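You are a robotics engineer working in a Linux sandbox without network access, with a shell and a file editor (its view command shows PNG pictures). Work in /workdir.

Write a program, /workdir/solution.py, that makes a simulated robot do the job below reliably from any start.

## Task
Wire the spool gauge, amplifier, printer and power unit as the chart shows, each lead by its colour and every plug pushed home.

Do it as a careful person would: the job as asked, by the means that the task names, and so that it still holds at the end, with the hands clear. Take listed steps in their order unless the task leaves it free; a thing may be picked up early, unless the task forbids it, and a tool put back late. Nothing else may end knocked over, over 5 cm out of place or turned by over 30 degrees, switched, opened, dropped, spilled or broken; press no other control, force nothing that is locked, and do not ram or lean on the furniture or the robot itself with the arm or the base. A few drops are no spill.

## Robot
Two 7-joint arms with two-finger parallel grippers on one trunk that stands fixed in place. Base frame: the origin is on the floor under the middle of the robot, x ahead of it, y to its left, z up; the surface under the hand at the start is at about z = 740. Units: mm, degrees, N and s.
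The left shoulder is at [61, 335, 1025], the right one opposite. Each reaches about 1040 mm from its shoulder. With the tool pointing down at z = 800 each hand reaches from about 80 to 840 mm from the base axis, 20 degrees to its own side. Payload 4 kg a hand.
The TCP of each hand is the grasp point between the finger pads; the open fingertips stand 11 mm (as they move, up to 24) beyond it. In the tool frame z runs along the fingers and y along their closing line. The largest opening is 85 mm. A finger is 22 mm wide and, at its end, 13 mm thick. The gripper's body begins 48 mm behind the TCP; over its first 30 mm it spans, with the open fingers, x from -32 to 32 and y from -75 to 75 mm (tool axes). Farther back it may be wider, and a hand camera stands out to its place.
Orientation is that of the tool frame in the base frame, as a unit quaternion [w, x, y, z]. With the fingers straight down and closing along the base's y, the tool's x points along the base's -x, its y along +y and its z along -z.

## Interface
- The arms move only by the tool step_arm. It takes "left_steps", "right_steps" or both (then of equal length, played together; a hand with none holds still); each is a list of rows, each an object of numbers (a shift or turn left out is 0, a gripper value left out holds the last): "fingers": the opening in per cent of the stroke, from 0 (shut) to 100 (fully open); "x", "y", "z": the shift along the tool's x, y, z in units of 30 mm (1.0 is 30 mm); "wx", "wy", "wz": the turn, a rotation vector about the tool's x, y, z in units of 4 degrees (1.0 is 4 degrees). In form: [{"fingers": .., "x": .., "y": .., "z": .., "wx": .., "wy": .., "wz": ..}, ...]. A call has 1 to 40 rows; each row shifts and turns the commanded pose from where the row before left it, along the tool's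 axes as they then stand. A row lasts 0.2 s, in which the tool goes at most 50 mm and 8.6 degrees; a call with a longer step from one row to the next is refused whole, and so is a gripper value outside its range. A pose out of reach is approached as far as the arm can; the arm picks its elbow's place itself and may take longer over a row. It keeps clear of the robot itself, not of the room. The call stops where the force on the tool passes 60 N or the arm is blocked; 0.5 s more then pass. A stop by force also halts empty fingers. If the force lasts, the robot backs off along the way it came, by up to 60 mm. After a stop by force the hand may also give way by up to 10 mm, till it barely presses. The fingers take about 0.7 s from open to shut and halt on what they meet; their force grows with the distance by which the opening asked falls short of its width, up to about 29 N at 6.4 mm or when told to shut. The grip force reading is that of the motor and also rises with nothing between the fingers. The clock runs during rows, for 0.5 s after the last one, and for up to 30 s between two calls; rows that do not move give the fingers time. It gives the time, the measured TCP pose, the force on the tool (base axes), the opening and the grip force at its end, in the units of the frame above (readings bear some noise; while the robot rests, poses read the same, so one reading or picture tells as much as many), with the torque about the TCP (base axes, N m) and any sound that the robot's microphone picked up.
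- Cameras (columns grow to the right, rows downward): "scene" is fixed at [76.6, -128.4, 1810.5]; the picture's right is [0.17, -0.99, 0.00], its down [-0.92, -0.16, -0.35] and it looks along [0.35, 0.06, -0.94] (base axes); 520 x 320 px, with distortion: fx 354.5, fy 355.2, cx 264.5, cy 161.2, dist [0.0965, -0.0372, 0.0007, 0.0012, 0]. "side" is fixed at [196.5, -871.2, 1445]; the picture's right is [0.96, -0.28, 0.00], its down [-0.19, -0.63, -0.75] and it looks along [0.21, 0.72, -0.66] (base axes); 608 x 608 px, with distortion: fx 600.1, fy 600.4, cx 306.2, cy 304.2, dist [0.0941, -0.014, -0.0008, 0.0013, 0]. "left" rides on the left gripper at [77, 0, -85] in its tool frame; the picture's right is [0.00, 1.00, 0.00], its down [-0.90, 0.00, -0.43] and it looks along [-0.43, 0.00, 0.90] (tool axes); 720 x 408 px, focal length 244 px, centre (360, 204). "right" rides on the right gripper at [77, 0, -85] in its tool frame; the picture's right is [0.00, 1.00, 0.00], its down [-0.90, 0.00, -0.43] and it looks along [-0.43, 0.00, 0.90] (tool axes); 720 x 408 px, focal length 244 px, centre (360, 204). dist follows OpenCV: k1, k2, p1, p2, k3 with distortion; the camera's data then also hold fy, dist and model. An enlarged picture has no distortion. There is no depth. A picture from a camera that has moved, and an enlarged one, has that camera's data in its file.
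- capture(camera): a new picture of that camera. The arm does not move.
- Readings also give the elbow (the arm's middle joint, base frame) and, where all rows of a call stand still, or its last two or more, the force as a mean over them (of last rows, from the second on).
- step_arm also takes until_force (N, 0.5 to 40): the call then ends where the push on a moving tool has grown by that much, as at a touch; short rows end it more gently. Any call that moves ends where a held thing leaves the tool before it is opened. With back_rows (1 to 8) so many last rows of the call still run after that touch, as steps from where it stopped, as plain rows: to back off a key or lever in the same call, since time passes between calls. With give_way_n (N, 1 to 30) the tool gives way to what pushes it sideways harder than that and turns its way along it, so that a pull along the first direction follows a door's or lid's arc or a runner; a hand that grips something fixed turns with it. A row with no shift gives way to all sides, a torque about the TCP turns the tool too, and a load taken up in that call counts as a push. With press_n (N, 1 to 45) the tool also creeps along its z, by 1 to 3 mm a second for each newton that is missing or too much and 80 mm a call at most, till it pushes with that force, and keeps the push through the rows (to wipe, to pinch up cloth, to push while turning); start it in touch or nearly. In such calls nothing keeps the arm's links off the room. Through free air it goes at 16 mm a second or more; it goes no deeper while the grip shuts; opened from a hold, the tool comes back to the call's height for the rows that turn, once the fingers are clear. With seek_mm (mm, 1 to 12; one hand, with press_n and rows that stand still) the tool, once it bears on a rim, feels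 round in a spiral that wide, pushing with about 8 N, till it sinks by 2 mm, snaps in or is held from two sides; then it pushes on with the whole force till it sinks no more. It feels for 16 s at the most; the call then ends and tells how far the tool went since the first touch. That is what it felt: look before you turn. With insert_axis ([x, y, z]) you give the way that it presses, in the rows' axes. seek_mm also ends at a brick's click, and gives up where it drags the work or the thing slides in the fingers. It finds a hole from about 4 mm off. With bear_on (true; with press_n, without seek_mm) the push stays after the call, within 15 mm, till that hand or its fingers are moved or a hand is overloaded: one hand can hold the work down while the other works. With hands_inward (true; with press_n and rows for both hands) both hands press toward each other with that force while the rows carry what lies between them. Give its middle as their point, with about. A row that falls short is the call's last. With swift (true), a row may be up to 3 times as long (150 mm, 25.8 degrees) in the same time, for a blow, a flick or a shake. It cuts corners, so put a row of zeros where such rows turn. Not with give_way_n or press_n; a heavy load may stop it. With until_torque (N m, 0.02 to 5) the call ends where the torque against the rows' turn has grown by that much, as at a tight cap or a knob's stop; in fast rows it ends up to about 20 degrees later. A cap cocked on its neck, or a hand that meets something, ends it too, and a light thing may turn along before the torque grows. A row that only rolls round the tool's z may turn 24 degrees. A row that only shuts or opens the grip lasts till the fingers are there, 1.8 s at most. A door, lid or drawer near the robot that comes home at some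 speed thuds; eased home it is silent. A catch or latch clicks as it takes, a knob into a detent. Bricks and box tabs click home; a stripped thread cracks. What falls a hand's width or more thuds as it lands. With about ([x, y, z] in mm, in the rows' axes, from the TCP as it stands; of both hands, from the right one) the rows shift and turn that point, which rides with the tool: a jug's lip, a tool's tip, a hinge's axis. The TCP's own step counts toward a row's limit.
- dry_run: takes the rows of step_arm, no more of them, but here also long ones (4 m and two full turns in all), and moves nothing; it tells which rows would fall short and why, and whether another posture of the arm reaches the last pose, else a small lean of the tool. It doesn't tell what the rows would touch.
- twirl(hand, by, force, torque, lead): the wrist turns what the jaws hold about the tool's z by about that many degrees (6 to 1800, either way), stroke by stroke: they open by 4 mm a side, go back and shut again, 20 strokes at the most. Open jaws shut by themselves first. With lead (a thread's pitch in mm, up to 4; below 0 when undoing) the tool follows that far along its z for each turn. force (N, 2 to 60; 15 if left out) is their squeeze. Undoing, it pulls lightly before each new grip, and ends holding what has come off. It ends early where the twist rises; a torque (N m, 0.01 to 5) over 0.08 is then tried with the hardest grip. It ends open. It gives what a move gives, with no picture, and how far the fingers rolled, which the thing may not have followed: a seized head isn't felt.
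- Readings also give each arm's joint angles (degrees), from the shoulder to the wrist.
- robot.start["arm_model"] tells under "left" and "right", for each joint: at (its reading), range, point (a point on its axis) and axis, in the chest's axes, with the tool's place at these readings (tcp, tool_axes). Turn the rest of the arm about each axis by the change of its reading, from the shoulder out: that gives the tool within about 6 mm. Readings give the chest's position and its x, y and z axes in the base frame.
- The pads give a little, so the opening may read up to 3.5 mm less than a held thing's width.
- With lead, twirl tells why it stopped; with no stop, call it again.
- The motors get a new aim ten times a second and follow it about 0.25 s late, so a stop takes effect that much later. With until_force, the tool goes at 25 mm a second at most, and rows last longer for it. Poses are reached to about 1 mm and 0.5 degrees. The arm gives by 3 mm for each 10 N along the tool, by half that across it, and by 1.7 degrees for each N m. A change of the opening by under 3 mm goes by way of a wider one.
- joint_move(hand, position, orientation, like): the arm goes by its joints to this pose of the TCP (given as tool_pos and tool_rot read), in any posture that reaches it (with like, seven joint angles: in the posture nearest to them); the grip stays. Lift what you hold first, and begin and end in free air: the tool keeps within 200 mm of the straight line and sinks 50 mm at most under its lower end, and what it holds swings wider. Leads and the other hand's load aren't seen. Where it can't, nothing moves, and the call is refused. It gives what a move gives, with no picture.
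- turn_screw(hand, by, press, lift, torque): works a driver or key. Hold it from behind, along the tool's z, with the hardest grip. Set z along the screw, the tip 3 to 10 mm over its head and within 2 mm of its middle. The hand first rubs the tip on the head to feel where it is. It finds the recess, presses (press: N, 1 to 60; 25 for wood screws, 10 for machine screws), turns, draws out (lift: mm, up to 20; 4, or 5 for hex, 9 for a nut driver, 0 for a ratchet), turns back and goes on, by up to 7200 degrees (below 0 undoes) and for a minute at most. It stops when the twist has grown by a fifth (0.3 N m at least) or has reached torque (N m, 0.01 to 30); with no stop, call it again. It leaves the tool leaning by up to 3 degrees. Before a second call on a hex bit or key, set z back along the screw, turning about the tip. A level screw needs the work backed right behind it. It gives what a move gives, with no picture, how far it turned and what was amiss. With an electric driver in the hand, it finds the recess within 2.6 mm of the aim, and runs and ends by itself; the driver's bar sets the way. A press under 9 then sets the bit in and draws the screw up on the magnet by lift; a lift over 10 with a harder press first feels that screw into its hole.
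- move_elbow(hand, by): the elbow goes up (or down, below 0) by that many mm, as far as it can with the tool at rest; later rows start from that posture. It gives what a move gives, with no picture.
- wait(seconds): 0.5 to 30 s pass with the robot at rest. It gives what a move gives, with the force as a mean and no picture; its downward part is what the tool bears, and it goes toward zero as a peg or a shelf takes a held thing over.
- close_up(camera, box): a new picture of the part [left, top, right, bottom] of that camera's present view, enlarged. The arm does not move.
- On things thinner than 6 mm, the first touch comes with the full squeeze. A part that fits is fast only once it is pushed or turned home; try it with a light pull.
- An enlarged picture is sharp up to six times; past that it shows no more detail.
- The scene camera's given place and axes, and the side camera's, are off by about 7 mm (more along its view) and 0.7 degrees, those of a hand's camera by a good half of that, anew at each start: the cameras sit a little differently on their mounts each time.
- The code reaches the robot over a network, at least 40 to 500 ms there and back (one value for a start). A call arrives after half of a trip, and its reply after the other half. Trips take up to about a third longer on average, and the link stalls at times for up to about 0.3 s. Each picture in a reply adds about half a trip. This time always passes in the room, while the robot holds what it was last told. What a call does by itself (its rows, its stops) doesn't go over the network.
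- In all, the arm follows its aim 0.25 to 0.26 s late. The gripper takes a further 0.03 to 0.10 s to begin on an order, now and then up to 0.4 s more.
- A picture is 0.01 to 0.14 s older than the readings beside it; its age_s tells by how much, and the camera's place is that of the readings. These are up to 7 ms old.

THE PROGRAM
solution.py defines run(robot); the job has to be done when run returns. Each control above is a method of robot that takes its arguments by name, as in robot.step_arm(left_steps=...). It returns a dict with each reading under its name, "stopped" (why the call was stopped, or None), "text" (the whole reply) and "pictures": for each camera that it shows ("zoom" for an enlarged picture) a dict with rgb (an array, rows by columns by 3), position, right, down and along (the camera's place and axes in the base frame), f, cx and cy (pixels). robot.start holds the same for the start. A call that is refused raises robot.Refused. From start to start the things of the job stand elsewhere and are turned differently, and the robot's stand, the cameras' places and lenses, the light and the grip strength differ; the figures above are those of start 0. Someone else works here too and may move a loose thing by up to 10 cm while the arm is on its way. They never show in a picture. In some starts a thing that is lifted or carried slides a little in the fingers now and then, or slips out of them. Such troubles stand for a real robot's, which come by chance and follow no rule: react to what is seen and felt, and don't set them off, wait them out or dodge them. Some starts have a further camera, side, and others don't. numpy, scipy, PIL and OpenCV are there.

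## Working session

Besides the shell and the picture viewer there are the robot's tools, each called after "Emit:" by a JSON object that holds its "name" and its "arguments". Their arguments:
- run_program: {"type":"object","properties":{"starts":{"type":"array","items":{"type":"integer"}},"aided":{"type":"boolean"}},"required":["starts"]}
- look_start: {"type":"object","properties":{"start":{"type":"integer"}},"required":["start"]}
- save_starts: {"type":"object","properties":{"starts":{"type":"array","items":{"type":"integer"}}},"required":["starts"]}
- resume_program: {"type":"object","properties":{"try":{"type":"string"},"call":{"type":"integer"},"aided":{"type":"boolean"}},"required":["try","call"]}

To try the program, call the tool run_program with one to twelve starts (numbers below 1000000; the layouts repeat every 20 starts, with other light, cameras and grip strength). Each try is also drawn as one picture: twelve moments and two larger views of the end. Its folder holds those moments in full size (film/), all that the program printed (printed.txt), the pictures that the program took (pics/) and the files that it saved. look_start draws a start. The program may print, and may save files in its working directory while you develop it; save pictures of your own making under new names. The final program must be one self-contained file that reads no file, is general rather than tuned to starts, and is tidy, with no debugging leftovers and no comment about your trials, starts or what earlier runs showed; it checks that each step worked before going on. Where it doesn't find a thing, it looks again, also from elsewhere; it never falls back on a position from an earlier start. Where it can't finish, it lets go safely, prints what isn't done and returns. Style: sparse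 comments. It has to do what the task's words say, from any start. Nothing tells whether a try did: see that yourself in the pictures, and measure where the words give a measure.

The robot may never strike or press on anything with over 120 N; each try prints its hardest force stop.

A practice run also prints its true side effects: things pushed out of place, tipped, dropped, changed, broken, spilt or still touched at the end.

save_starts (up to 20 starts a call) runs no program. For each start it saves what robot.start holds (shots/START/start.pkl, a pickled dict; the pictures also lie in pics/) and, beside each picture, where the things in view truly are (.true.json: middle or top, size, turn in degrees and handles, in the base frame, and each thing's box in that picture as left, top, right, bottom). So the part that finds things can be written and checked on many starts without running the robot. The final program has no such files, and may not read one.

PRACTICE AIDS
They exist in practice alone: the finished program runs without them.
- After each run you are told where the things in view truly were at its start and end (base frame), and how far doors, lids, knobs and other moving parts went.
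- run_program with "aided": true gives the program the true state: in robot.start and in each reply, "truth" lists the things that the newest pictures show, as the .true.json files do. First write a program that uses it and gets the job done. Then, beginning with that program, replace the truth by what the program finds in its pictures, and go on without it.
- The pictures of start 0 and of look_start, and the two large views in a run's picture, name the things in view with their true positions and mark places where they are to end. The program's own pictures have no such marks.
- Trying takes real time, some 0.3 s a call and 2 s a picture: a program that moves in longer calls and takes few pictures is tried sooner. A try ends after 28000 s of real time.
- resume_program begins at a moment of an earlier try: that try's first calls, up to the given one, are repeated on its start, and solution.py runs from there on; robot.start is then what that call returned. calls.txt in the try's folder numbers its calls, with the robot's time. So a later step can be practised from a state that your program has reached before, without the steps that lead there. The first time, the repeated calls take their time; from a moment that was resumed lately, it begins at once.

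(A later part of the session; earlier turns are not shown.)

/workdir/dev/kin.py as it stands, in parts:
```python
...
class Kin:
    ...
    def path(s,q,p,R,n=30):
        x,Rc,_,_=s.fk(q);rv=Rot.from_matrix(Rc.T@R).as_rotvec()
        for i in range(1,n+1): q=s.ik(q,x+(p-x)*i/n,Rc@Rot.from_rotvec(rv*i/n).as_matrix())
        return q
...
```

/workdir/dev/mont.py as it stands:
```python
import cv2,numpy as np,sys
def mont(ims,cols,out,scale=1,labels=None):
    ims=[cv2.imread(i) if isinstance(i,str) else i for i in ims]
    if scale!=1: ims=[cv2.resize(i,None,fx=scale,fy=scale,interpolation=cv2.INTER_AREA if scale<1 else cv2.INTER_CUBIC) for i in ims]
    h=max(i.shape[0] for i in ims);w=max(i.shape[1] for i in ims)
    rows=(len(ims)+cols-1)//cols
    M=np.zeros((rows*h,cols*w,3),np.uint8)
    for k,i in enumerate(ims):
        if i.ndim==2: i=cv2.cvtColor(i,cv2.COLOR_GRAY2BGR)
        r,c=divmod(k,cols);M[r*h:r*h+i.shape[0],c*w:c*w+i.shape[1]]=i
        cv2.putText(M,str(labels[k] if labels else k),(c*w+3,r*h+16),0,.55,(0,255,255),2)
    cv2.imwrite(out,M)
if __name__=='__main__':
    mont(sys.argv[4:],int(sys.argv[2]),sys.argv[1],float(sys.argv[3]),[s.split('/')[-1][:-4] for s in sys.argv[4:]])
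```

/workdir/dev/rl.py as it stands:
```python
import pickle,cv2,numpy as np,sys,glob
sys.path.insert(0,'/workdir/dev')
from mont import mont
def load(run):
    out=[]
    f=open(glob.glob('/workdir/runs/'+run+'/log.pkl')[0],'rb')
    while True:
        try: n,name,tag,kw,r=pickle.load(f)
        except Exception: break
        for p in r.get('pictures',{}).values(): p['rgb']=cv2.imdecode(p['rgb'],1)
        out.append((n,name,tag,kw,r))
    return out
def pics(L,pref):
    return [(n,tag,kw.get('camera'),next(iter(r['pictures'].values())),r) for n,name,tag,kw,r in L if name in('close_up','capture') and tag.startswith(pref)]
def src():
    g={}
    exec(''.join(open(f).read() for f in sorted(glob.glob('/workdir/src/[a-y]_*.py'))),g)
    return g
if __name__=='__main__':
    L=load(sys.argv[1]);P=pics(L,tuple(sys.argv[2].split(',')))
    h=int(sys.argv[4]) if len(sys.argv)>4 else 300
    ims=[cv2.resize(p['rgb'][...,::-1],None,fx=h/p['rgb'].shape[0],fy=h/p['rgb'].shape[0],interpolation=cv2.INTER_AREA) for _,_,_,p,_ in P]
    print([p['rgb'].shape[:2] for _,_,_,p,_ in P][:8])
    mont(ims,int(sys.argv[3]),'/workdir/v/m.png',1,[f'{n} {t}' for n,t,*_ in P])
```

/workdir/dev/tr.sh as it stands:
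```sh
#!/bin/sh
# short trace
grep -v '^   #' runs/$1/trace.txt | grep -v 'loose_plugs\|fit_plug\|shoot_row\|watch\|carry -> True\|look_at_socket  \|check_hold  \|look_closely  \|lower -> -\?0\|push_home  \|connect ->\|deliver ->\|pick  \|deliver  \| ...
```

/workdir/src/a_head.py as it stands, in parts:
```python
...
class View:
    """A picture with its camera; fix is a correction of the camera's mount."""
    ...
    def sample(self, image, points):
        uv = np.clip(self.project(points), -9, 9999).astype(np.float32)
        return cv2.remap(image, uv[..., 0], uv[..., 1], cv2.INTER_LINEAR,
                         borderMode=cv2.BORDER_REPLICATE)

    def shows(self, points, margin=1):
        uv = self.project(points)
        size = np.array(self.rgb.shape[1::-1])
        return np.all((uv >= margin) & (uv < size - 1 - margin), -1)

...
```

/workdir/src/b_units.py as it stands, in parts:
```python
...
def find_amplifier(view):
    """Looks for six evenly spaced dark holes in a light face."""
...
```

```bash
cd /workdir && dev/tr.sh 007_start16 | grep -v 'finger_lift -> [04]\|check_hold -> <\|lower' | cut -c1-100 | head -150; dev/tr.sh 007_start0 | tail -75 | grep -v 'finger_lift -> [04]\|check_hold -> <\|look_at_socket\|look_closely' | cut -c1-100
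```

```text
. [9 36s] find_units 
.. feel_table -> 740.4
.. calibrate -> (<[[589.8, -204.2, 780.7], [589.0, 75.9, 780.7], [590.6, -434.1, 780.7], [591.2, -55
. [43 87s] connect <red [ 536.3 -296.3 747.9] h-95 s1.05> (amplifier 2)
.. [43 87s] shift_lead <red [ 536.3 -296.3 747.9] h-95 s1.05>
... [43 87s] tow red array(22, 3)
... tow -> False
... [43 87s] rake array(30, 3)
... rake -> True
. [54 110s] connect <black [563.5 -78.8 747. ] h70 s0.72> (power unit 12 V)
.. [54 110s] shift_lead <black [563.5 -78.8 747. ] h70 s0.72>
... [54 110s] tow black array(22, 3)
... tow -> False
... [54 110s] rake array(30, 3)
... rake -> True
. [66 135s] connect <red [576.3 247.5 747.9] h85 s0.94> (gauge A)
.. [66 135s] shift_lead <red [576.3 247.5 747.9] h85 s0.94>
... [66 135s] tow red array(22, 3)
... tow -> True
. [77 157s] connect <black [ 557.1 -523.8 747. ] h-80 s0.74> (power unit 12 V)
.. [77 157s] shift_lead <black [ 557.1 -523.8 747. ] h-80 s0.74>
... [77 157s] tow black array(22, 3)
... tow -> False
... [77 157s] rake array(30, 3)
... rake -> True
. [89 180s] connect <white [ 419. -169.6 746.4] h95 s1.05> (amplifier DATA)
.. look_closely -> (<white [ 419.6 -174.1 746.2] h95 p-0.4 s0.86> )
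.. pick -> <hold [-3.4 0. 24.9] lt8.0>
... look_at_socket -> <white [ 576. -276. 780.7] h0 p-1.5 s0.94>
. [108 218s] connect <blue [412.6 3.6 747.9] h65 s1.05> (gauge D)
.. look_closely -> (<blue [410. 4.1 748.2] h66 p1.3 s1.01> )
.. pick -> <hold [-3.4 0. 19.3] lt7.9>
... look_at_socket -> <blue [574.4 4.1 780.8] h1 p0.1 s1.06>
. [126 252s] connect <green [ 415.4 -470.4 747.9] h-85 s1.05> (amplifier 1)
.. look_closely -> (<green [ 416.1 -470.8 748.2] h-83 p1.8 s1.04> )
.. pick -> <hold [-3.4 0. 19.4] lt8.1>
... look_at_socket -> <green [576. -83.8 780.8] h0 p0.3 s1.23>
. [145 291s] connect <blue [ 339.1 -431.8 747.9] h-90 s1.05> (amplifier 3)
.. look_closely -> (<blue [ 339. -432.6 748.3] h-89 p1.5 s1.00> )
.. pick -> <hold [-3.9 0. 18.2] lt8.1>
... look_at_socket -> <blue [ 576.1 -180.3 780.7] h1 p0.4 s1.19>
. [164 328s] connect <yellow [ 316.5 -393.1 747.9] h-65 s1.03> (amplifier 4)
.. look_closely -> (<yellow [ 318.3 -394. 748. ] h-63 p1.2 s1.05> )
.. pick -> <hold [-4.2 0. 19.6] lt7.7>
... look_at_socket -> <yellow [ 576.1 -228.1 780.8] h0 p0.4 s1.25>
. [183 365s] connect <white [ 459.6 -649.5 746.4] h-80 s1.05> (printer DATA)
.. look_closely -> (<white [ 457.9 -649.3 746.3] h-83 p2.4 s0.81> )
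.. pick -> <hold [-3.2 0. 21.4] lt8.0>
... look_at_socket -> <white [ 576.3 -434.4 780.7] h0 p-1.0 s0.85>
. [202 409s] connect <green [350.2 166.5 747.9] h80 s1.05> (gauge C)
.. look_closely -> (<green [349.9 168. 748.2] h81 p1.7 s1.04> )
.. pick -> <hold [-4.2 0. 19.1] lt7.6>
... look_at_socket -> <green [574.5 51.8 780.9] h1 p0.7 s1.25>
. [220 443s] connect <yellow [311.5 138.9 747.9] h85 s1.04> (gauge B)
.. look_closely -> (<yellow [311.1 139. 747.9] h84 p1.4 s1.04> )
.. pick -> <hold [-3.9 0. 19.5] lt7.9>
... look_at_socket -> <yellow [574.6 99.9 780.8] h0 p0.5 s1.28>
. [238 475s] connect <red [ 482.5 -302.7 747.9] h-85 s0.98> (amplifier 2)
.. look_closely -> (<red [ 482.5 -303.7 748. ] h-83 p0.3 s0.88> )
.. finger_lift -> None
.. [242 484s] shift_lead <red [ 482.5 -303.7 748. ] h-83 p0.3 s0.88>
... [242 484s] tow red array(74, 3)
... tow -> True
. [253 506s] connect <red [572.4 276. 747.9] h85 s1.05> (gauge A)
.. [253 506s] shift_lead <red [572.4 276. 747.9] h85 s1.05>
... [253 506s] tow red array(22, 3)
... tow -> True
. [264 531s] connect <black [497.7 -60.9 747. ] h85 s1.02> (amplifier 12 V)
.. look_closely -> (<black [496.5 -62.8 746.7] h86 p1.1 s0.85> )
.. pick -> <hold [-3.6 0. 23.8] lt7.8>
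... carry -> False
. [277 556s] connect <black [ 498.6 -228.2 747. ] h-80 s1.05> (amplifier 12 V)
.. look_closely -> (<black [ 497.2 -239.9 746.6] h-52 p-1.3 s0.56> )
.. look_closely -> (<black [ 496.3 -233.7 747. ] h-61 p-1.2 s0.69> )
.. pick -> <hold [-3.6 0. 24.2] lt8.0>
... push_home -> False
. [303 651s] connect <black [ 558.8 -309.3 747. ] h-95 s1.05> (amplifier 12 V)
.. [303 651s] shift_lead <black [ 558.8 -309.3 747. ] h-95 s1.05>
... [303 651s] tow black array(22, 3)
... tow -> False
... [303 651s] rake array(30, 3)
... rake -> True
. [315 674s] connect <black [ 538.8 -296.3 747. ] h-70 s1.05> (amplifier 12 V)
.. [315 674s] shift_lead <black [ 538.8 -296.3 747. ] h-70 s1.05>
... [315 674s] tow black array(22, 3)
... tow -> True
. [326 693s] connect <black [ 540. -288.8 747. ] h-65 s1.05> (amplifier 12 V)
.. [326 693s] shift_lead <black [ 540. -288.8 747. ] h-65 s1.05>
... [326 693s] tow black array(22, 3)
... tow -> True
. [337 713s] connect <black [ 540.8 -290.1 747. ] h-60 s1.04> (amplifier 12 V)
.. [337 713s] shift_lead <black [ 540.8 -290.1 747. ] h-60 s1.04>
... [337 713s] tow black array(22, 3)
... tow -> True
. [348 734s] connect <red [ 441.2 -267.1 747.9] h-75 s1.00> (amplifier 2)
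.. look_closely -> (<red [ 440.3 -260.9 747.9] h-76 p0.1 s0.92> )
.. finger_lift -> None
.. [352 743s] shift_lead <red [ 440.3 -260.9 747.9] h-76 p0.1 s0.92>
... [352 743s] tow red array(74, 3)
... tow -> True
. [363 763s] connect <red [ 441.2 -267.1 747.9] h-75 s1.00> (amplifier 2)
.. look_closely -> (<red [ 439.6 -261.2 747.8] h-77 p-0.5 s0.93> )
.. pick -> <hold [-2.8 0. 18.8] lt8.3>
... look_at_socket -> <red [ 575.7 -132.1 780.9] h0 p0.5 s1.23>
. [382 800s] connect <black [ 518.5 -302.9 747. ] h-125 s0.76> (amplifier 12 V)
.. [382 800s] shift_lead <black [ 518.5 -302.9 747. ] h-125 s0.76>
... [382 800s] tow black array(33, 3)
... tow -> True
. [395 828s] connect <red [473.9 197.5 747.9] h70 s1.05> (gauge A)
.. look_closely -> (<red [472.6 194.3 748.5] h69 p1.4 s1.05> )
.. pick -> <hold [-2.9 0. 19.6] lt7.9>
... look_at_socket -> <red [574.5 147.9 781. ] h1 p0.8 s1.26>
. [413 861s] connect <black [ 483.3 -224.2 747. ] h-115 s0.95> (amplifier 12 V)
.. look_closely -> (<black [ 481. -222.2 746.7] h-106 p-1.1 s0.80> )
.. pick -> <hold [-3. 0. 25.1] lt7.7>
... look_at_socket -> <black [ 576.2 -323.6 780.8] h-1 p0.4 s1.11>
. [432 900s] connect <black [ 506.1 -327.9 747. ] h-75 s0.78> (power unit 12 V)
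.. look_closely -> (<black [ 506.8 -328.9 746.9] h-75 p1.3 s0.99> )
.. pick -> <hold [-3.7 0. 20.1] lt8.1>
... look_at_socket -> <black [ 575.8 -552.4 780.7] h-3 s0.84>
. [448 932s] inspect_all 
.. look_at_socket -> <red [574.5 147.8 780.9] h1 p0.9 s1.26>
.. look_at_socket -> <yellow [574. 100. 780.9] h1 p0.8 s1.27>
.. look_at_socket -> <green [572.8 50.6 780.9] h4 p1.2 s1.17>
.. [455 943s] reseat left <green [572.8 50.6 780.9] h4 p1.2 s1.17> (gauge C)
.... look_at_socket -> <green [574.5 51.3 780.9] h2 p1.1 s1.22>
.. look_at_socket -> <blue [573.9 4. 780.8] h1 p0.5 s1.08>
.. look_at_socket -> <black [ 575.6 -552.2 780.7] h-3 p-0.3 s0.82>
.. look_at_socket -> <white [ 575.6 -434.6 780.6] h0 p-0.8 s0.89>
.. look_at_socket -> <black [ 575.2 -323. 780.9] h-3 p1.3 s1.04>
.. look_at_socket -> <white [ 574.9 -275.4 780.6] h-2 p-0.1 s0.97>
.. look_at_socket -> None
.. look_at_socket -> <blue [ 574.8 -180.7 780.8] h2 p1.4 s1.15>
.. [484 991s] reseat right <blue [ 574.8 -180.7 780.8] h2 p1.4 s1.15> (amplifier 3)
.... look_at_socket -> <blue [ 576.1 -179.9 780.8] h1 p0.7 s1.19>
.. look_at_socket -> <red [ 575.5 -132. 780.9] h0 p1.0 s1.22>
.. look_at_socket -> <green [572.8 -86.4 780.9] h5 p1.1 s1.08>
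.. [502 1020s] reseat right <green [572.8 -86.4 780.9] h5 p1.1 s1.08> (amplifier 1)
.... look_at_socket -> <green [575.8 -84.8 780.8] h2 p0.7 s1.21>
. inspect_all -> False
. [519 1048s] connect <yellow [ 572. -268.5 747.9] h45 s1.00> (amplifier 4)
.. [519 1048s] shift_lead <yellow [ 572. -268.5 747.9] h45 s1.00>
... [519 1048s] tow yellow array(22, 3)
... tow -> True
. [530 1068s] connect <yellow [ 572. -267.2 747.9] h45 s0.99> (amplifier 4)
.. [530 1068s] shift_lead <yellow [ 572. -267.2 747.9] h45 s0.99>
... [530 1068s] tow yellow array(22, 3)
... tow -> True
. [541 1088s] connect <yellow [ 571.2 -266.7 747.9] h45 s0.98> (amplifier 4)
.. [541 1088s] shift_lead <yellow [ 571.2 -266.7 747.9] h45 s0.98>
.. pick -> <hold [-2.8 0. 23.2] lt7.8>
. [135 259s] connect <white [ 456.1 -156.8 746.1] h90 s1.02> (amplifier DATA)
.. pick -> <hold [-5.3 0. 21.1] lt7.9>
. [153 296s] connect <yellow [ 317.1 -312.4 747.6] h-90 s1.02> (amplifier 4)
.. pick -> <hold [-4.2 0. 19.7] lt7.8>
. [171 333s] connect <blue [280.1 54.6 747.6] h95 s1.03> (gauge D)
.. pick -> <hold [-4.9 0. 18.9] lt7.8>
. [189 373s] connect <blue [ 305.1 -329.9 747.6] h-105 s1.05> (amplifier 3)
.. pick -> <hold [-4.6 0. 19. ] lt8.3>
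. [208 411s] connect <red [489.2 341.9 747.6] h120 s1.05> (gauge A)
.. pick -> <hold [-5.1 0. 18.9] lt7.6>
. [226 441s] connect <yellow [339.1 241.5 747.6] h85 s1.03> (gauge B)
.. pick -> <hold [-2.4 0. 18.6] lt7.9>
. [244 470s] connect <black [436.4 -97.8 746.7] h40 s0.89> (amplifier 12 V)
... lower -> 10.9
.. pick -> None
. [255 485s] connect <white [ 442.3 -575.6 746.1] h-90 s1.05> (printer DATA)
.. pick -> <hold [-4.1 0. 20. ] lt7.8>
. [273 521s] connect <black [435.1 -99.8 746.7] h35 s0.92> (amplifier 12 V)
.. [273 521s] shift_lead <black [435.1 -99.8 746.7] h35 s0.92>
... [273 521s] tow black array(74, 3)
... tow -> True
. [284 541s] connect <black [ 362.4 -126. 746.7] h55 s0.93> (amplifier 12 V)
.. pick -> <hold [-3.4 0. 20.1] lt8.2>
. [299 565s] inspect_all 
. inspect_all -> True
cpu 48.236451605
```

```bash
cd /workdir && python3 - <<'E'
import sys; sys.path.insert(0,'dev')
from rl import *
L=load('007_start7')
P=[p for p in pics(L,('look_closely white',))][:6]
L2=load('007_start2')
P+= [p for p in pics(L2,('watch',))][1:2]
ims=[cv2.resize(p['rgb'][...,::-1],None,fx=330/p['rgb'].shape[0],fy=330/p['rgb'].shape[0],interpolation=cv2.INTER_AREA) for _,_,_,p,_ in P]
print([(p['rgb'].shape,p['f']) for _,_,_,p,_ in P])
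mont(ims,3,'/workdir/v/m.png',1,[f'{n} {t}' for n,t,*_ in P])
E
```

```text
[((408, 720, 3), 789.6), ((408, 720, 3), 771.2), ((408, 720, 3), 753.7), ((408, 720, 3), 789.6), ((408, 720, 3), 771.2), ((408, 720, 3), 748.1), ((408, 720, 3), 381.7)]
```

View /workdir/v/m.png

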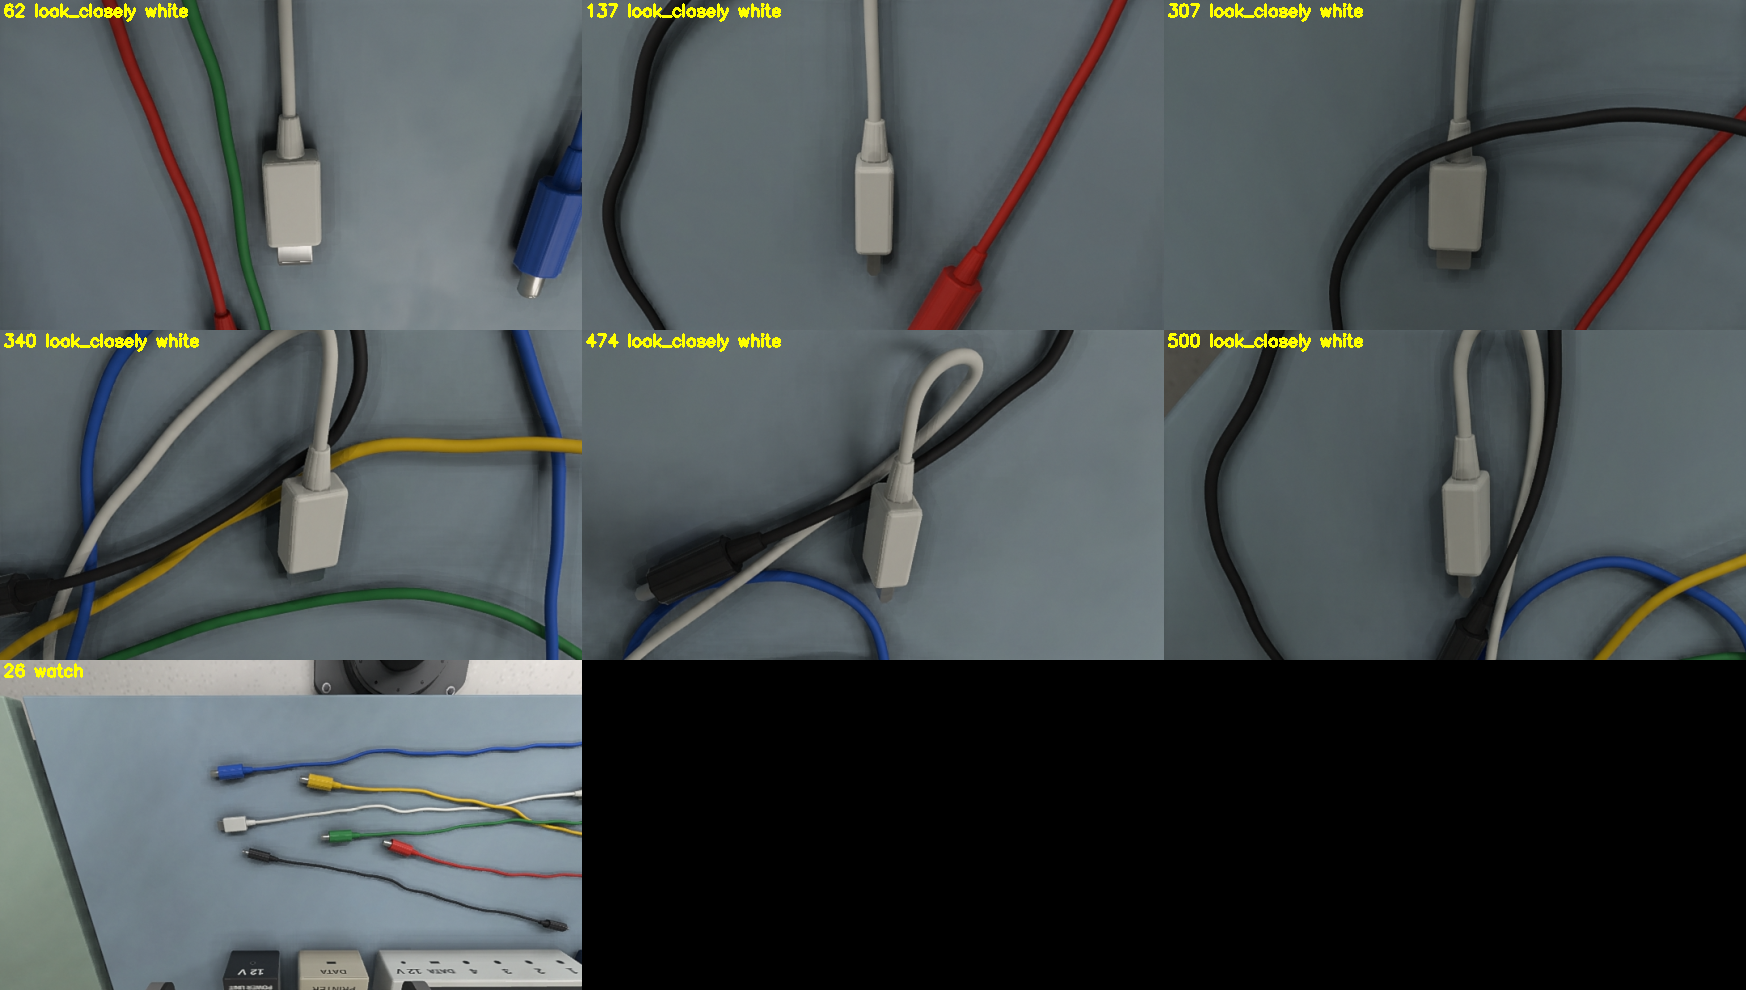

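```bash
cd /workdir && cat > dev/top.py <<'E'
"""python3 dev/top.py RUN from to [cols] [every] : top-down mosaics of the watch pictures"""
import sys; sys.path.insert(0,'/workdir/dev')
from rl import *
run=sys.argv[1];a,b=int(sys.argv[2]),int(sys.argv[3]);cols=int(sys.argv[4]) if len(sys.argv)>4 else 3
every=int(sys.argv[5]) if len(sys.argv)>5 else 1
g=src();L=load(run)
sv,fixes=pickle.load(open(f'/workdir/runs/{run}/cal.pkl','rb'))
st=g['Station'](sv['middles'],sv['heading'])
P=[p for p in pics(L,('watch',)) if a<=p[0]<=b]
pairs=[(p,q) for p,q in zip(P,P[1:]) if p[2]=='left' and q[2]=='right' and q[0]==p[0]+1][::every]
step=1.9 if cols>2 else 1.3
x,y=np.meshgrid(np.arange(sv['middles']['amplifier'][0]+50,sv['middles']['amplifier'][0]-380,-step),np.arange(560,-640,-step),indexing='ij')
grid=np.stack([x,y,0*x+746],-1)
ims=[];labs=[]
for p,q in pairs:
    o=[]
    for r in (p,q):
        v=g['View'](r[3],fixes[r[2]]); o.append((v.sample(v.rgb,grid)*v.shows(grid)[...,None],np.linalg.norm(grid-v.position,axis=-1)+1e4*~v.shows(grid)))
    ims.append(np.where((o[0][1]<o[1][1])[...,None],o[0][0],o[1][0])[...,::-1].astype(np.uint8).copy());labs.append(str(q[0]))
mont(ims,cols,'/workdir/v/m.png',1,labs)
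print(len(ims))
E
python3 dev/top.py 007_start16 35 520 3 2
```

```text
14
```

View /workdir/v/m.png

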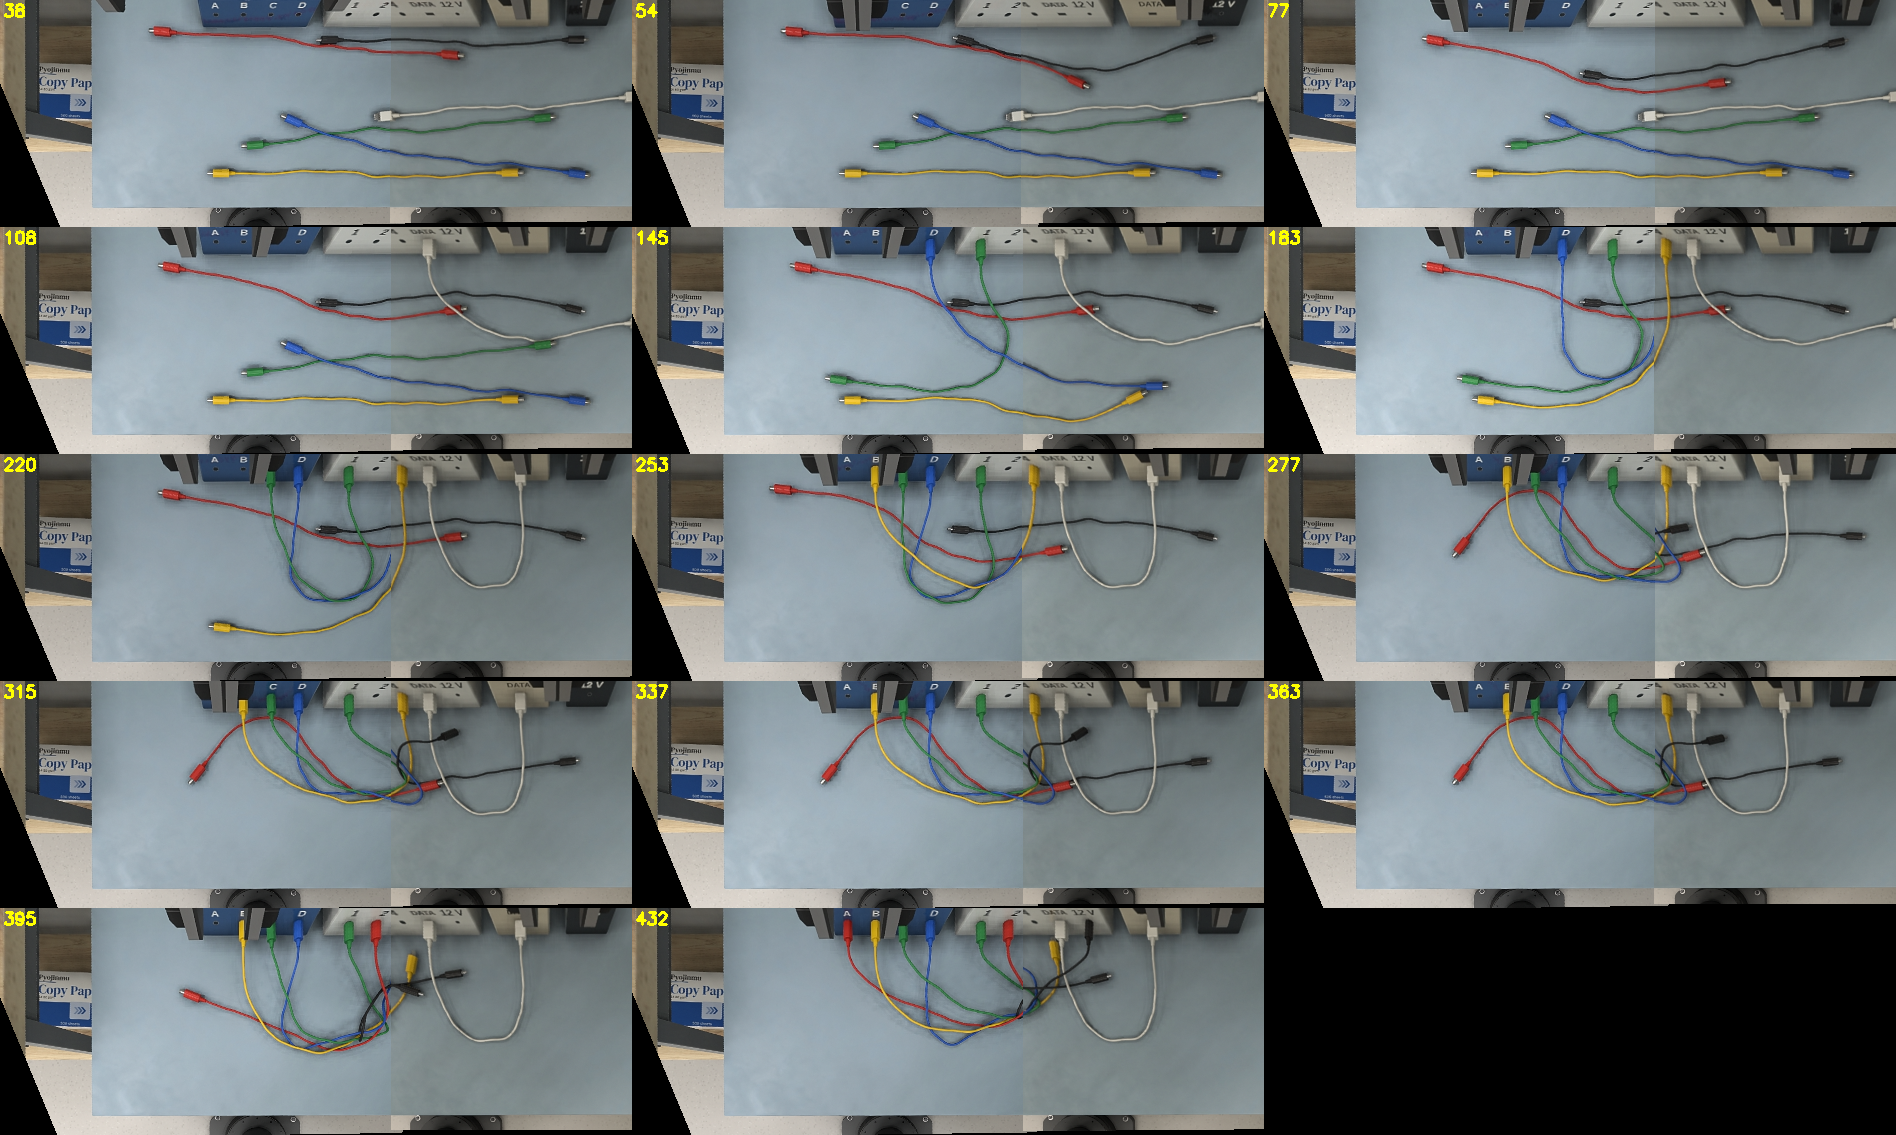

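```bash
cd /workdir && cat dev/near.py; python3 - <<'E'
import json,glob
d=json.load(open(glob.glob('shots/3/pics/*scene*.true.json')[0]))
print(type(d)); print(json.dumps(d)[:1500])
E
```

```text
from rl import *
G=src();globals().update(G)
import json
for s in range(20):
    S=pickle.load(open(f'/workdir/shots/{s}/start.pkl','rb'))
    T=json.load(open(sorted(glob.glob(f'/workdir/shots/{s}/pics/*scene*.true.json'))[0]))
    T=T if isinstance(T,list) else T.get('things',T)
    st=None
    for cam in('right','left'):
        st=st or find_amplifier(View(S['pictures'][cam]))
    if st is None: print(s,'no amp');continue
    m=st.middles['amplifier'];fx=round((m[0]-40)/50)*50+40;out=[]
    for t in T:
        if t['name'].endswith('lead'):
            c=np.array(t['corners']);e=c[[c[:,1].argmin(),c[:,1].argmax()]]
            if fx-e[:,0].max()<66 or fx-e[:,0].min()>300: out.append(f"{t['name'][:-5]} ({fx-e[0,0]:.0f},{e[0,1]-m[1]:.0f}) ({fx-e[1,0]:.0f},{e[1,1]-m[1]:.0f})")
    print(s,fx,round(m[1]),' | '.join(out))
<class 'dict'>
{"time_s": 0.0, "things": [{"name": "red lead", "centre": [587.0, -135.0, 743.0], "corners": [[565.0, -384.0, 747.0], [565.0, -384.0, 747.0], [606.0, 115.0, 747.0], [606.0, 115.0, 747.0]], "top_z": 747.0, "box": [214, 141, 340, 152]}, {"name": "red plug", "centre": [608.0, 139.0, 747.0], "size": [16.0, 16.0, 53.0], "yaw": -5.0, "tilt": 90, "foot_top_z": [737.0, 758.0]}, {"name": "red plug", "centre": [563.0, -408.0, 747.0], "size": [16.0, 16.0, 53.0], "yaw": 175.0, "tilt": 90, "foot_top_z": [737.0, 758.0], "box": [352, 149, 366, 154]}, {"name": "yellow lead", "centre": [374.0, -13.0, 743.0], "corners": [[362.0, 236.0, 747.0], [376.0, -263.0, 747.0], [376.0, -263.0, 747.0], [362.0, 236.0, 747.0]], "top_z": 747.0, "box": [174, 201, 320, 207]}, {"name":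 "yellow plug", "centre": [360.0, 261.0, 747.0], "size": [16.0, 16.0, 53.0], "yaw": 3.0, "tilt": 90, "foot_top_z": [737.0, 758.0], "box": [159, 204, 175, 210]}, {"name": "yellow plug", "centre": [376.0, -288.0, 747.0], "size": [16.0, 16.0, 53.0], "yaw": 178.0, "tilt": 90, "foot_top_z": [737.0, 758.0], "box": [320, 200, 336, 204]}, {"name": "green lead", "centre": [528.0, 29.0, 743.0], "corners": [[473.0, 272.0, 747.0], [579.0, -216.0, 748.0], [579.0, -216.0, 748.0], [473.0, 272.0, 747.0]], "top_z": 748.0, "box": [167, 148, 304, 176]}, {"name": "green plug", "centre": [468.0, 296.0, 747.0], "size": [16.0, 16.0, 53.0], "yaw": 12.0, "tilt": 90, "foot_top_z": [737.0, 758.0], "box": [152, 175, 167, 180]}, {"name": "green plug", "centre
```

```bash
cd /workdir && cat > dev/lay.py <<'E'
from rl import *
G=src();globals().update(G)
import json
cols=dict(red=(0,0,255),yellow=(0,220,255),green=(0,160,0),blue=(255,0,0),white=(255,255,255),black=(0,0,0))
ims=[];labs=[]
for s in range(20):
    S=pickle.load(open(f'/workdir/shots/{s}/start.pkl','rb'))
    T={}
    for f in glob.glob(f'/workdir/shots/{s}/pics/*.true.json'):
        for t in json.load(open(f))['things']:
            if t['name'].endswith('lead'): T[t['name']]=t
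    st=None
    for cam in('right','left'):
        st=st or find_amplifier(View(S['pictures'][cam]))
    if st is None: print(s,'no amp');continue
    m=st.middles['amplifier'];fx=round((m[0]-40)/50)*50+40
    k=.36;im=np.full((150,450,3),(170,150,130),np.uint8)
    P=lambda x,y:(int(225-(y-m[1]-100)*k),int(10+(fx-x)*k))
    for y in (352,304,256,208,120,72,24,-24,-72,-120,-230,-350): cv2.circle(im,P(fx,m[1]+y),3,(50,50,50),-1)
    cv2.line(im,P(fx,m[1]-48),P(fx-340,m[1]-48),(120,120,120))
    for e in(-605,605): cv2.line(im,P(fx,e),P(fx-340,e),(60,60,60))
    for n,t in T.items():
        c=np.array(t['corners']);e=c[[c[:,1].argmin(),c[:,1].argmax()]]
        cv2.line(im,P(*e[0,:2]),P(*e[1,:2]),cols[n[:-5]],2)
    ims.append(im);labs.append(f'{s} fx{fx} y{m[1]:.0f}')
mont(ims,4,'/workdir/v/m.png',1,labs)
E
cd dev && python3 lay.py
```

```text
(no output)
```

View /workdir/v/m.png

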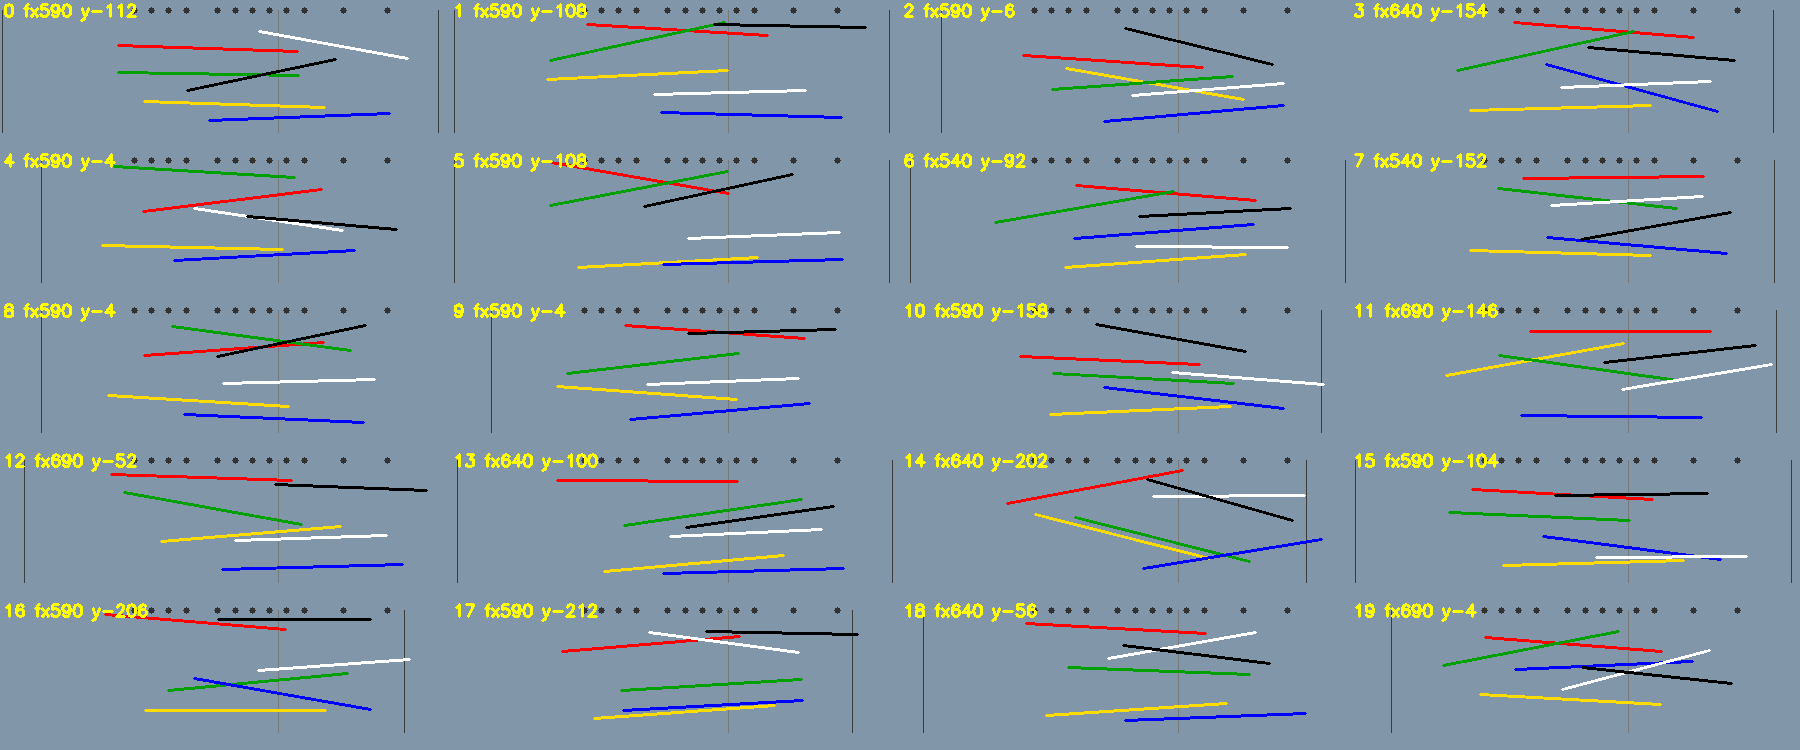

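```bash
cd /workdir && for s in 0 2 7 16; do stat -c '%y %n' runs/007_start$s/solution.py runs/007_start$s/cal.pkl runs/007_start$s/trace.txt runs/007_start$s/film.png; done; stat -c '%y' solution.py; nproc; free -g | head -2; du -sh runs; df -h /workdir | tail -1; tail -3 runs/007_start0/calls.txt; grep -h 'heard' runs/007_start*/trace.txt | grep -o "heard[^']*" | sort | uniq -c; grep -ho "'[a-z][^']*" runs/007_start*/trace.txt | sed 's/[0-9.-]\+/N/g' | cut -c1-100 | sort | uniq -c | sort -rn | head -20
```

```text
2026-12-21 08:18:01.387501108 +0000 runs/007_start0/solution.py
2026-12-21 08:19:22.419410955 +0000 runs/007_start0/cal.pkl
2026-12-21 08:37:10.284723287 +0000 runs/007_start0/trace.txt
1970-01-01 00:00:00.000000000 +0000 runs/007_start0/film.png
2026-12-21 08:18:01.646960514 +0000 runs/007_start2/solution.py
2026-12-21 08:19:40.118524621 +0000 runs/007_start2/cal.pkl
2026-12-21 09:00:16.760771071 +0000 runs/007_start2/trace.txt
1970-01-01 00:00:00.000000000 +0000 runs/007_start2/film.png
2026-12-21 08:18:01.898125566 +0000 runs/007_start7/solution.py
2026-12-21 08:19:24.157270244 +0000 runs/007_start7/cal.pkl
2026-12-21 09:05:02.412780916 +0000 runs/007_start7/trace.txt
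1970-01-01 00:00:00.000000000 +0000 runs/007_start7/film.png
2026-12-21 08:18:01.972724377 +0000 runs/007_start16/solution.py
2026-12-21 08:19:36.445755298 +0000 runs/007_start16/cal.pkl
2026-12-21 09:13:52.692799191 +0000 runs/007_start16/trace.txt
1970-01-01 00:00:00.000000000 +0000 runs/007_start16/film.png
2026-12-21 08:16:42.768680981 +0000
2
               total        used        free      shared  buff/cache   available
Mem:               3           0           3           0           0           3
824M	runs
/dev/vda        252G  2.3G   79G   3% /
324 597.6 s step_arm
325 597.6 s close_up
326 601.5 s step_arm
     15 heard: pop
      1 heard: pop, pop
     58 heard: snap
      2 heard: thud
     58 'heard: snap
     47 'the right tool went since the first touch: [N, N, N]
     41 'stopped in row N (right hand): it sank and bears again, or is held from two sides; the commanded po
     29 'stopped in row N (right hand): the force on the tool changed by as much as was asked; the commanded
     18 'the left tool went since the first touch: [N, N, N]
     18 'stopped in row N (left hand): the force on the tool changed by as much as was asked; the commanded 
     18 'stopped in row N (left hand): it sank and bears again, or is held from two sides; the commanded pos
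     15 'heard: pop
     11 's body; short by N mm and N degrees; another posture of the arm reaches the last pose)
     11 'right hand out of reach, approached as far as the arm can: row N (row N: joint N, N at its end (N i
      2 'stopped in row N (right hand): the held thing left the tool; the commanded pose is now the measured
      2 'heard: thud
      1 'right hand out of reach, approached as far as the arm can: row N, N, N (row N: joint N, N at its en
      1 'heard: pop, pop
```

```bash
cd /workdir && sed -n '/\[264 531s\] connect/,/\[363 763s\]/p' runs/007_start16/trace.txt | grep -v 'loose_plugs\|watch\|dry_run\|fit_plug\|close_up' | sed 's/ q\[[^]]*\]//g; s/l \[[^]]*\] F\[[^]]*\] w8[45].. //' | cut -c1-210 | head -90
```

```text
. [264 531s] connect  <black [497.7 -60.9 747. ] h85 p0.0 s1.02> (amplifier 12 V)
   # 266 step_arm 535.7 l [401.3, 520.9, 1095.1] F[-0.5, 0.4, 1.1] w20.0 
   # 267 step_arm 539.5 l [400.9, 520.4, 1095.3] F[0.0, 0.4, 1.3] w21.7 r [496.7, -46.6, 866.6] F[0.4, -0.3, 0.3] w22.7 
.. [267 540s] look_closely  right <black [497.7 -60.9 747. ] h85 p0.0 s1.02>
..   look_closely -> (<black [496.5 -62.8 746.7] h86 p1.1 s0.85> )
..   finger_lift -> 4.0
.. [268 540s] pick  right <black [496.5 -62.8 746.7] h86 p1.1 s0.85> 4.0
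   # 269 step_arm 542.4 r [496.1, -70.1, 794.1] F[-0.1, 0.0, 0.6] w22.7 
   # 270 step_arm 544.8 r [496.4, -69.7, 770.0] F[0.2, 0.4, -0.2] w22.7 
...   lower -> -0.2
   # 271 step_arm 546.2 r [496.2, -69.6, 770.1] F[-0.4, -0.4, 0.5] w12.8 
..   pick -> <hold [-3.6  0.  23.8] lt7.8>
.. [271 546s] deliver  right <hold [-3.6  0.  23.8] lt7.8> (amplifier 12 V)
   # 272 step_arm 550.3 r [492.2, -319.5, 837.9] F[-0.4, 0.4, 0.6] w0.0 ['heard: thud', 'stopped in row 17 (right hand): the held thing left the tool; the commanded pose is now the measured one']
...   carry -> False
   # 273 step_arm 551.5 r [492.9, -319.5, 838.2] F[0.0, 0.3, -0.7] w22.8 
   # 274 step_arm 553.1 r [493.4, -319.1, 881.4] F[0.6, -0.3, -0.7] w22.8 
..   deliver -> False
.   connect -> False
   # 275 step_arm 556.5 l [398.3, 123.8, 1095.9] F[0.8, -0.7, 0.4] w21.7 r [400.6, -494.8, 1095.4] F[-0.5, 0.0, 0.2] w22.8 
. [277 556s] connect  <black [ 498.6 -228.2  747. ] h-80 p0.0 s1.05> (amplifier 12 V)
   # 279 step_arm 561.5 l [399.4, 521.6, 1094.9] F[-0.2, 0.5, 0.0] w21.7 
   # 280 step_arm 565.3 l [399.8, 521.4, 1094.9] F[0.1, 0.8, 0.2] w21.7 r [502.6, -240.2, 866.8] F[0.6, 0.9, 0.4] w22.8 
.. [280 565s] look_closely  right <black [ 498.6 -228.2  747. ] h-80 p0.0 s1.05>
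..   look_closely -> (<black [ 497.2 -239.9  746.6] h-52 p-1.3 s0.56> )
   # 283 step_arm 569.5 l [400.6, 519.8, 1096.1] F[0.4, 0.2, 0.6] w21.7 r [504.6, -251.3, 864.5] F[0.3, -1.1, -0.8] w22.8 
.. [283 570s] look_closely  right <black [ 497.2 -239.9  746.6] h-52 p-1.3 s0.56>
..   look_closely -> (<black [ 496.3 -233.7  747. ] h-61 p-1.2 s0.69> )
..   finger_lift -> 4.0
.. [284 570s] pick  right <black [ 496.3 -233.7  747. ] h-61 p-1.2 s0.69> 4.0
   # 285 step_arm 572.9 r [493.3, -227.0, 795.8] F[0.3, -0.6, -0.1] w22.8 
   # 286 step_arm 575.3 r [492.9, -227.6, 770.0] F[1.3, -0.8, 2.3] w23.1 
...   lower -> -0.2
   # 287 step_arm 576.5 r [493.0, -227.6, 770.5] F[1.2, 0.0, 1.6] w12.9 
..   pick -> <hold [-3.6  0.  24.2] lt8.0>
.. [287 576s] deliver  right <hold [-3.6  0.  24.2] lt8.0> (amplifier 12 V)
   # 288 step_arm 580.3 r [493.4, -324.7, 838.9] F[-0.2, 1.4, -0.6] w12.9 
...   carry -> True
... [288 580s] check_hold  right <hold [-3.6  0.  24.2] lt8.0>
...   check_hold -> <hold [-7.3  0.  25.3] lt11.4>
   # 290 step_arm 583.0 r [546.6, -323.8, 802.7] F[-0.4, 0.2, 0.3] w12.9 
   # 291 step_arm 584.4 r [550.9, -324.1, 804.9] F[-0.2, 0.1, -0.5] w12.9 
... [291 584s] push_home  right <hold [-7.3  0.  25.3] lt11.4> (amplifier 12 V) 4
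   # 292 step_arm 602.2 r [559.3, -326.2, 806.7] F[-5.6, -0.9, -0.2] w12.7 ['the right tool went since the first touch: [1.4, -2.0, 1.6]']
   # 293 step_arm 619.2 r [559.4, -326.4, 806.6] F[-6.8, -1.8, 1.1] w12.7 ['the right tool went since the first touch: [0.1, -0.2, 0.0]']
   # 294 step_arm 620.9 r [559.4, -326.4, 806.8] F[1.0, -0.4, 0.0] w23.0 
   # 295 step_arm 622.3 r [558.4, -326.4, 806.6] F[-0.4, 0.2, -0.3] w23.0 
   # 296 step_arm 623.5 r [558.5, -326.4, 806.8] F[0.0, -0.3, 0.5] w0.0 
   # 297 step_arm 641.9 r [575.4, -326.0, 807.1] F[-7.0, -1.1, 3.2] w0.0 ['the right tool went since the first touch: [0.0, 0.2, -0.2]']
...   push_home -> False
   # 298 step_arm 644.7 r [492.5, -325.0, 838.8] F[-0.6, -0.3, 0.5] w0.0 
   # 299 step_arm 646.1 r [492.4, -324.9, 838.8] F[-1.4, 0.6, -0.8] w22.4 
   # 300 step_arm 647.7 r [491.7, -324.2, 880.8] F[-0.2, 0.1, 0.2] w22.4 
..   deliver -> False
.   connect -> False
   # 301 step_arm 651.1 l [397.2, 125.5, 1093.1] F[-0.3, 1.0, -0.2] w21.7 r [402.5, -495.1, 1095.2] F[0.0, -0.1, 0.6] w22.4 
. [303 651s] connect  <black [ 558.8 -309.3  747. ] h-95 p0.0 s1.05> (amplifier 12 V)
.. [303 651s] shift_lead  <black [ 558.8 -309.3  747. ] h-95 p0.0 s1.05>
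... [303 651s] tow  black array(22, 3)
...   tow -> False
... [303 651s] rake  array(30, 3)
   # 305 step_arm 656.2 l [400.0, 520.9, 1095.5] F[0.8, 0.3, -0.1] w21.7 
   # 306 step_arm 659.6 l [400.3, 520.2, 1095.2] F[0.0, -0.4, 0.1] w0.0 r [546.2, -207.1, 865.1] F[0.1, -0.3, -0.5] w0.0 
   # 307 step_arm 661.5 r [546.3, -207.2, 791.1] F[0.2, 0.3, -0.3] w0.0 
   # 308 step_arm 663.6 r [546.8, -208.0, 775.7] F[-1.5, 0.2, 0.6] w0.0 ['stopped in row 7 (right hand): the force on the tool changed by as much as was asked; the commanded pose now l']
   # 309 step_arm 664.6 r [548.1, -208.5, 777.5] F[-1.2, -0.3, 1.8] w0.0 
....   lower -> 12.0
   # 310 step_arm 667.0 r [499.3, -207.8, 774.9] F[0.3, -0.2, 0.2] w0.0 
   # 311 step_arm 668.0 r [499.5, -207.8, 774.8] F[-0.5, 0.5, 0.0] w0.0 
   # 312 step_arm 670.0 r [499.8, -207.9, 880.0] F[-0.4, 0.1, 0.4] w0.0 
...   rake -> True
.   connect -> False
   # 313 step_arm 673.5 l [397.9, 125.2, 1095.7] F[0.4, 0.2, 0.2] w0.0 r [400.5, -493.8, 1097.0] F[0.2, -0.1, 0.1] w0.0 
. [315 674s] connect  <black [ 538.8 -296.3  747. ] h-70 p0.0 s1.05> (amplifier 12 V)
.. [315 674s] shift_lead  <black [ 538.8 -296.3  747. ] h-70 p0.0 s1.05>
... [315 674s] tow  black array(22, 3)
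   # 317 step_arm 678.6 l [398.3, 520.8, 1094.0] F[0.4, -0.1, 0.1] w0.0 
   # 318 step_arm 682.4 l [398.3, 520.7, 1094.1] F[0.2, -0.3, 0.6] w19.8 r [526.0, -234.2, 864.2] F[0.4, -0.4, 0.4] w19.9 
   # 319 step_arm 684.2 r [526.2, -232.0, 793.8] F[-2.6, -0.5, 8.2] w19.5 
   # 320 step_arm 685.7 r [525.7, -231.6, 793.9] F[-1.9, -0.8, 5.6] w19.5 ['stopped in row 3 (right hand): the force on the tool changed by as much as was asked; the commanded pose now l']
   # 321 step_arm 686.7 r [525.4, -232.2, 793.8] F[-2.5, 0.9, 3.9] w19.5 
....   lower -> 28.9
   # 322 step_arm 687.7 r [525.5, -232.3, 793.9] F[-2.5, 0.6, 3.5] w19.5 
   # 323 step_arm 689.5 r [526.1, -233.0, 878.8] F[0.6, 0.2, -0.4] w19.9 
...   tow -> True
.   connect -> False
   # 324 step_arm 693.3 l [398.2, 125.4, 1095.8] F[0.2, 1.0, 0.0] w19.8 r [402.7, -494.4, 1095.3] F[0.7, -1.5, -0.2] w19.9 
. [326 693s] connect  <black [ 540.  -288.8  747. ] h-65 p0.0 s1.05> (amplifier 12 V)
.. [326 693s] shift_lead  <black [ 540.  -288.8  747. ] h-65 p0.0 s1.05>
... [326 693s] tow  black array(22, 3)
```

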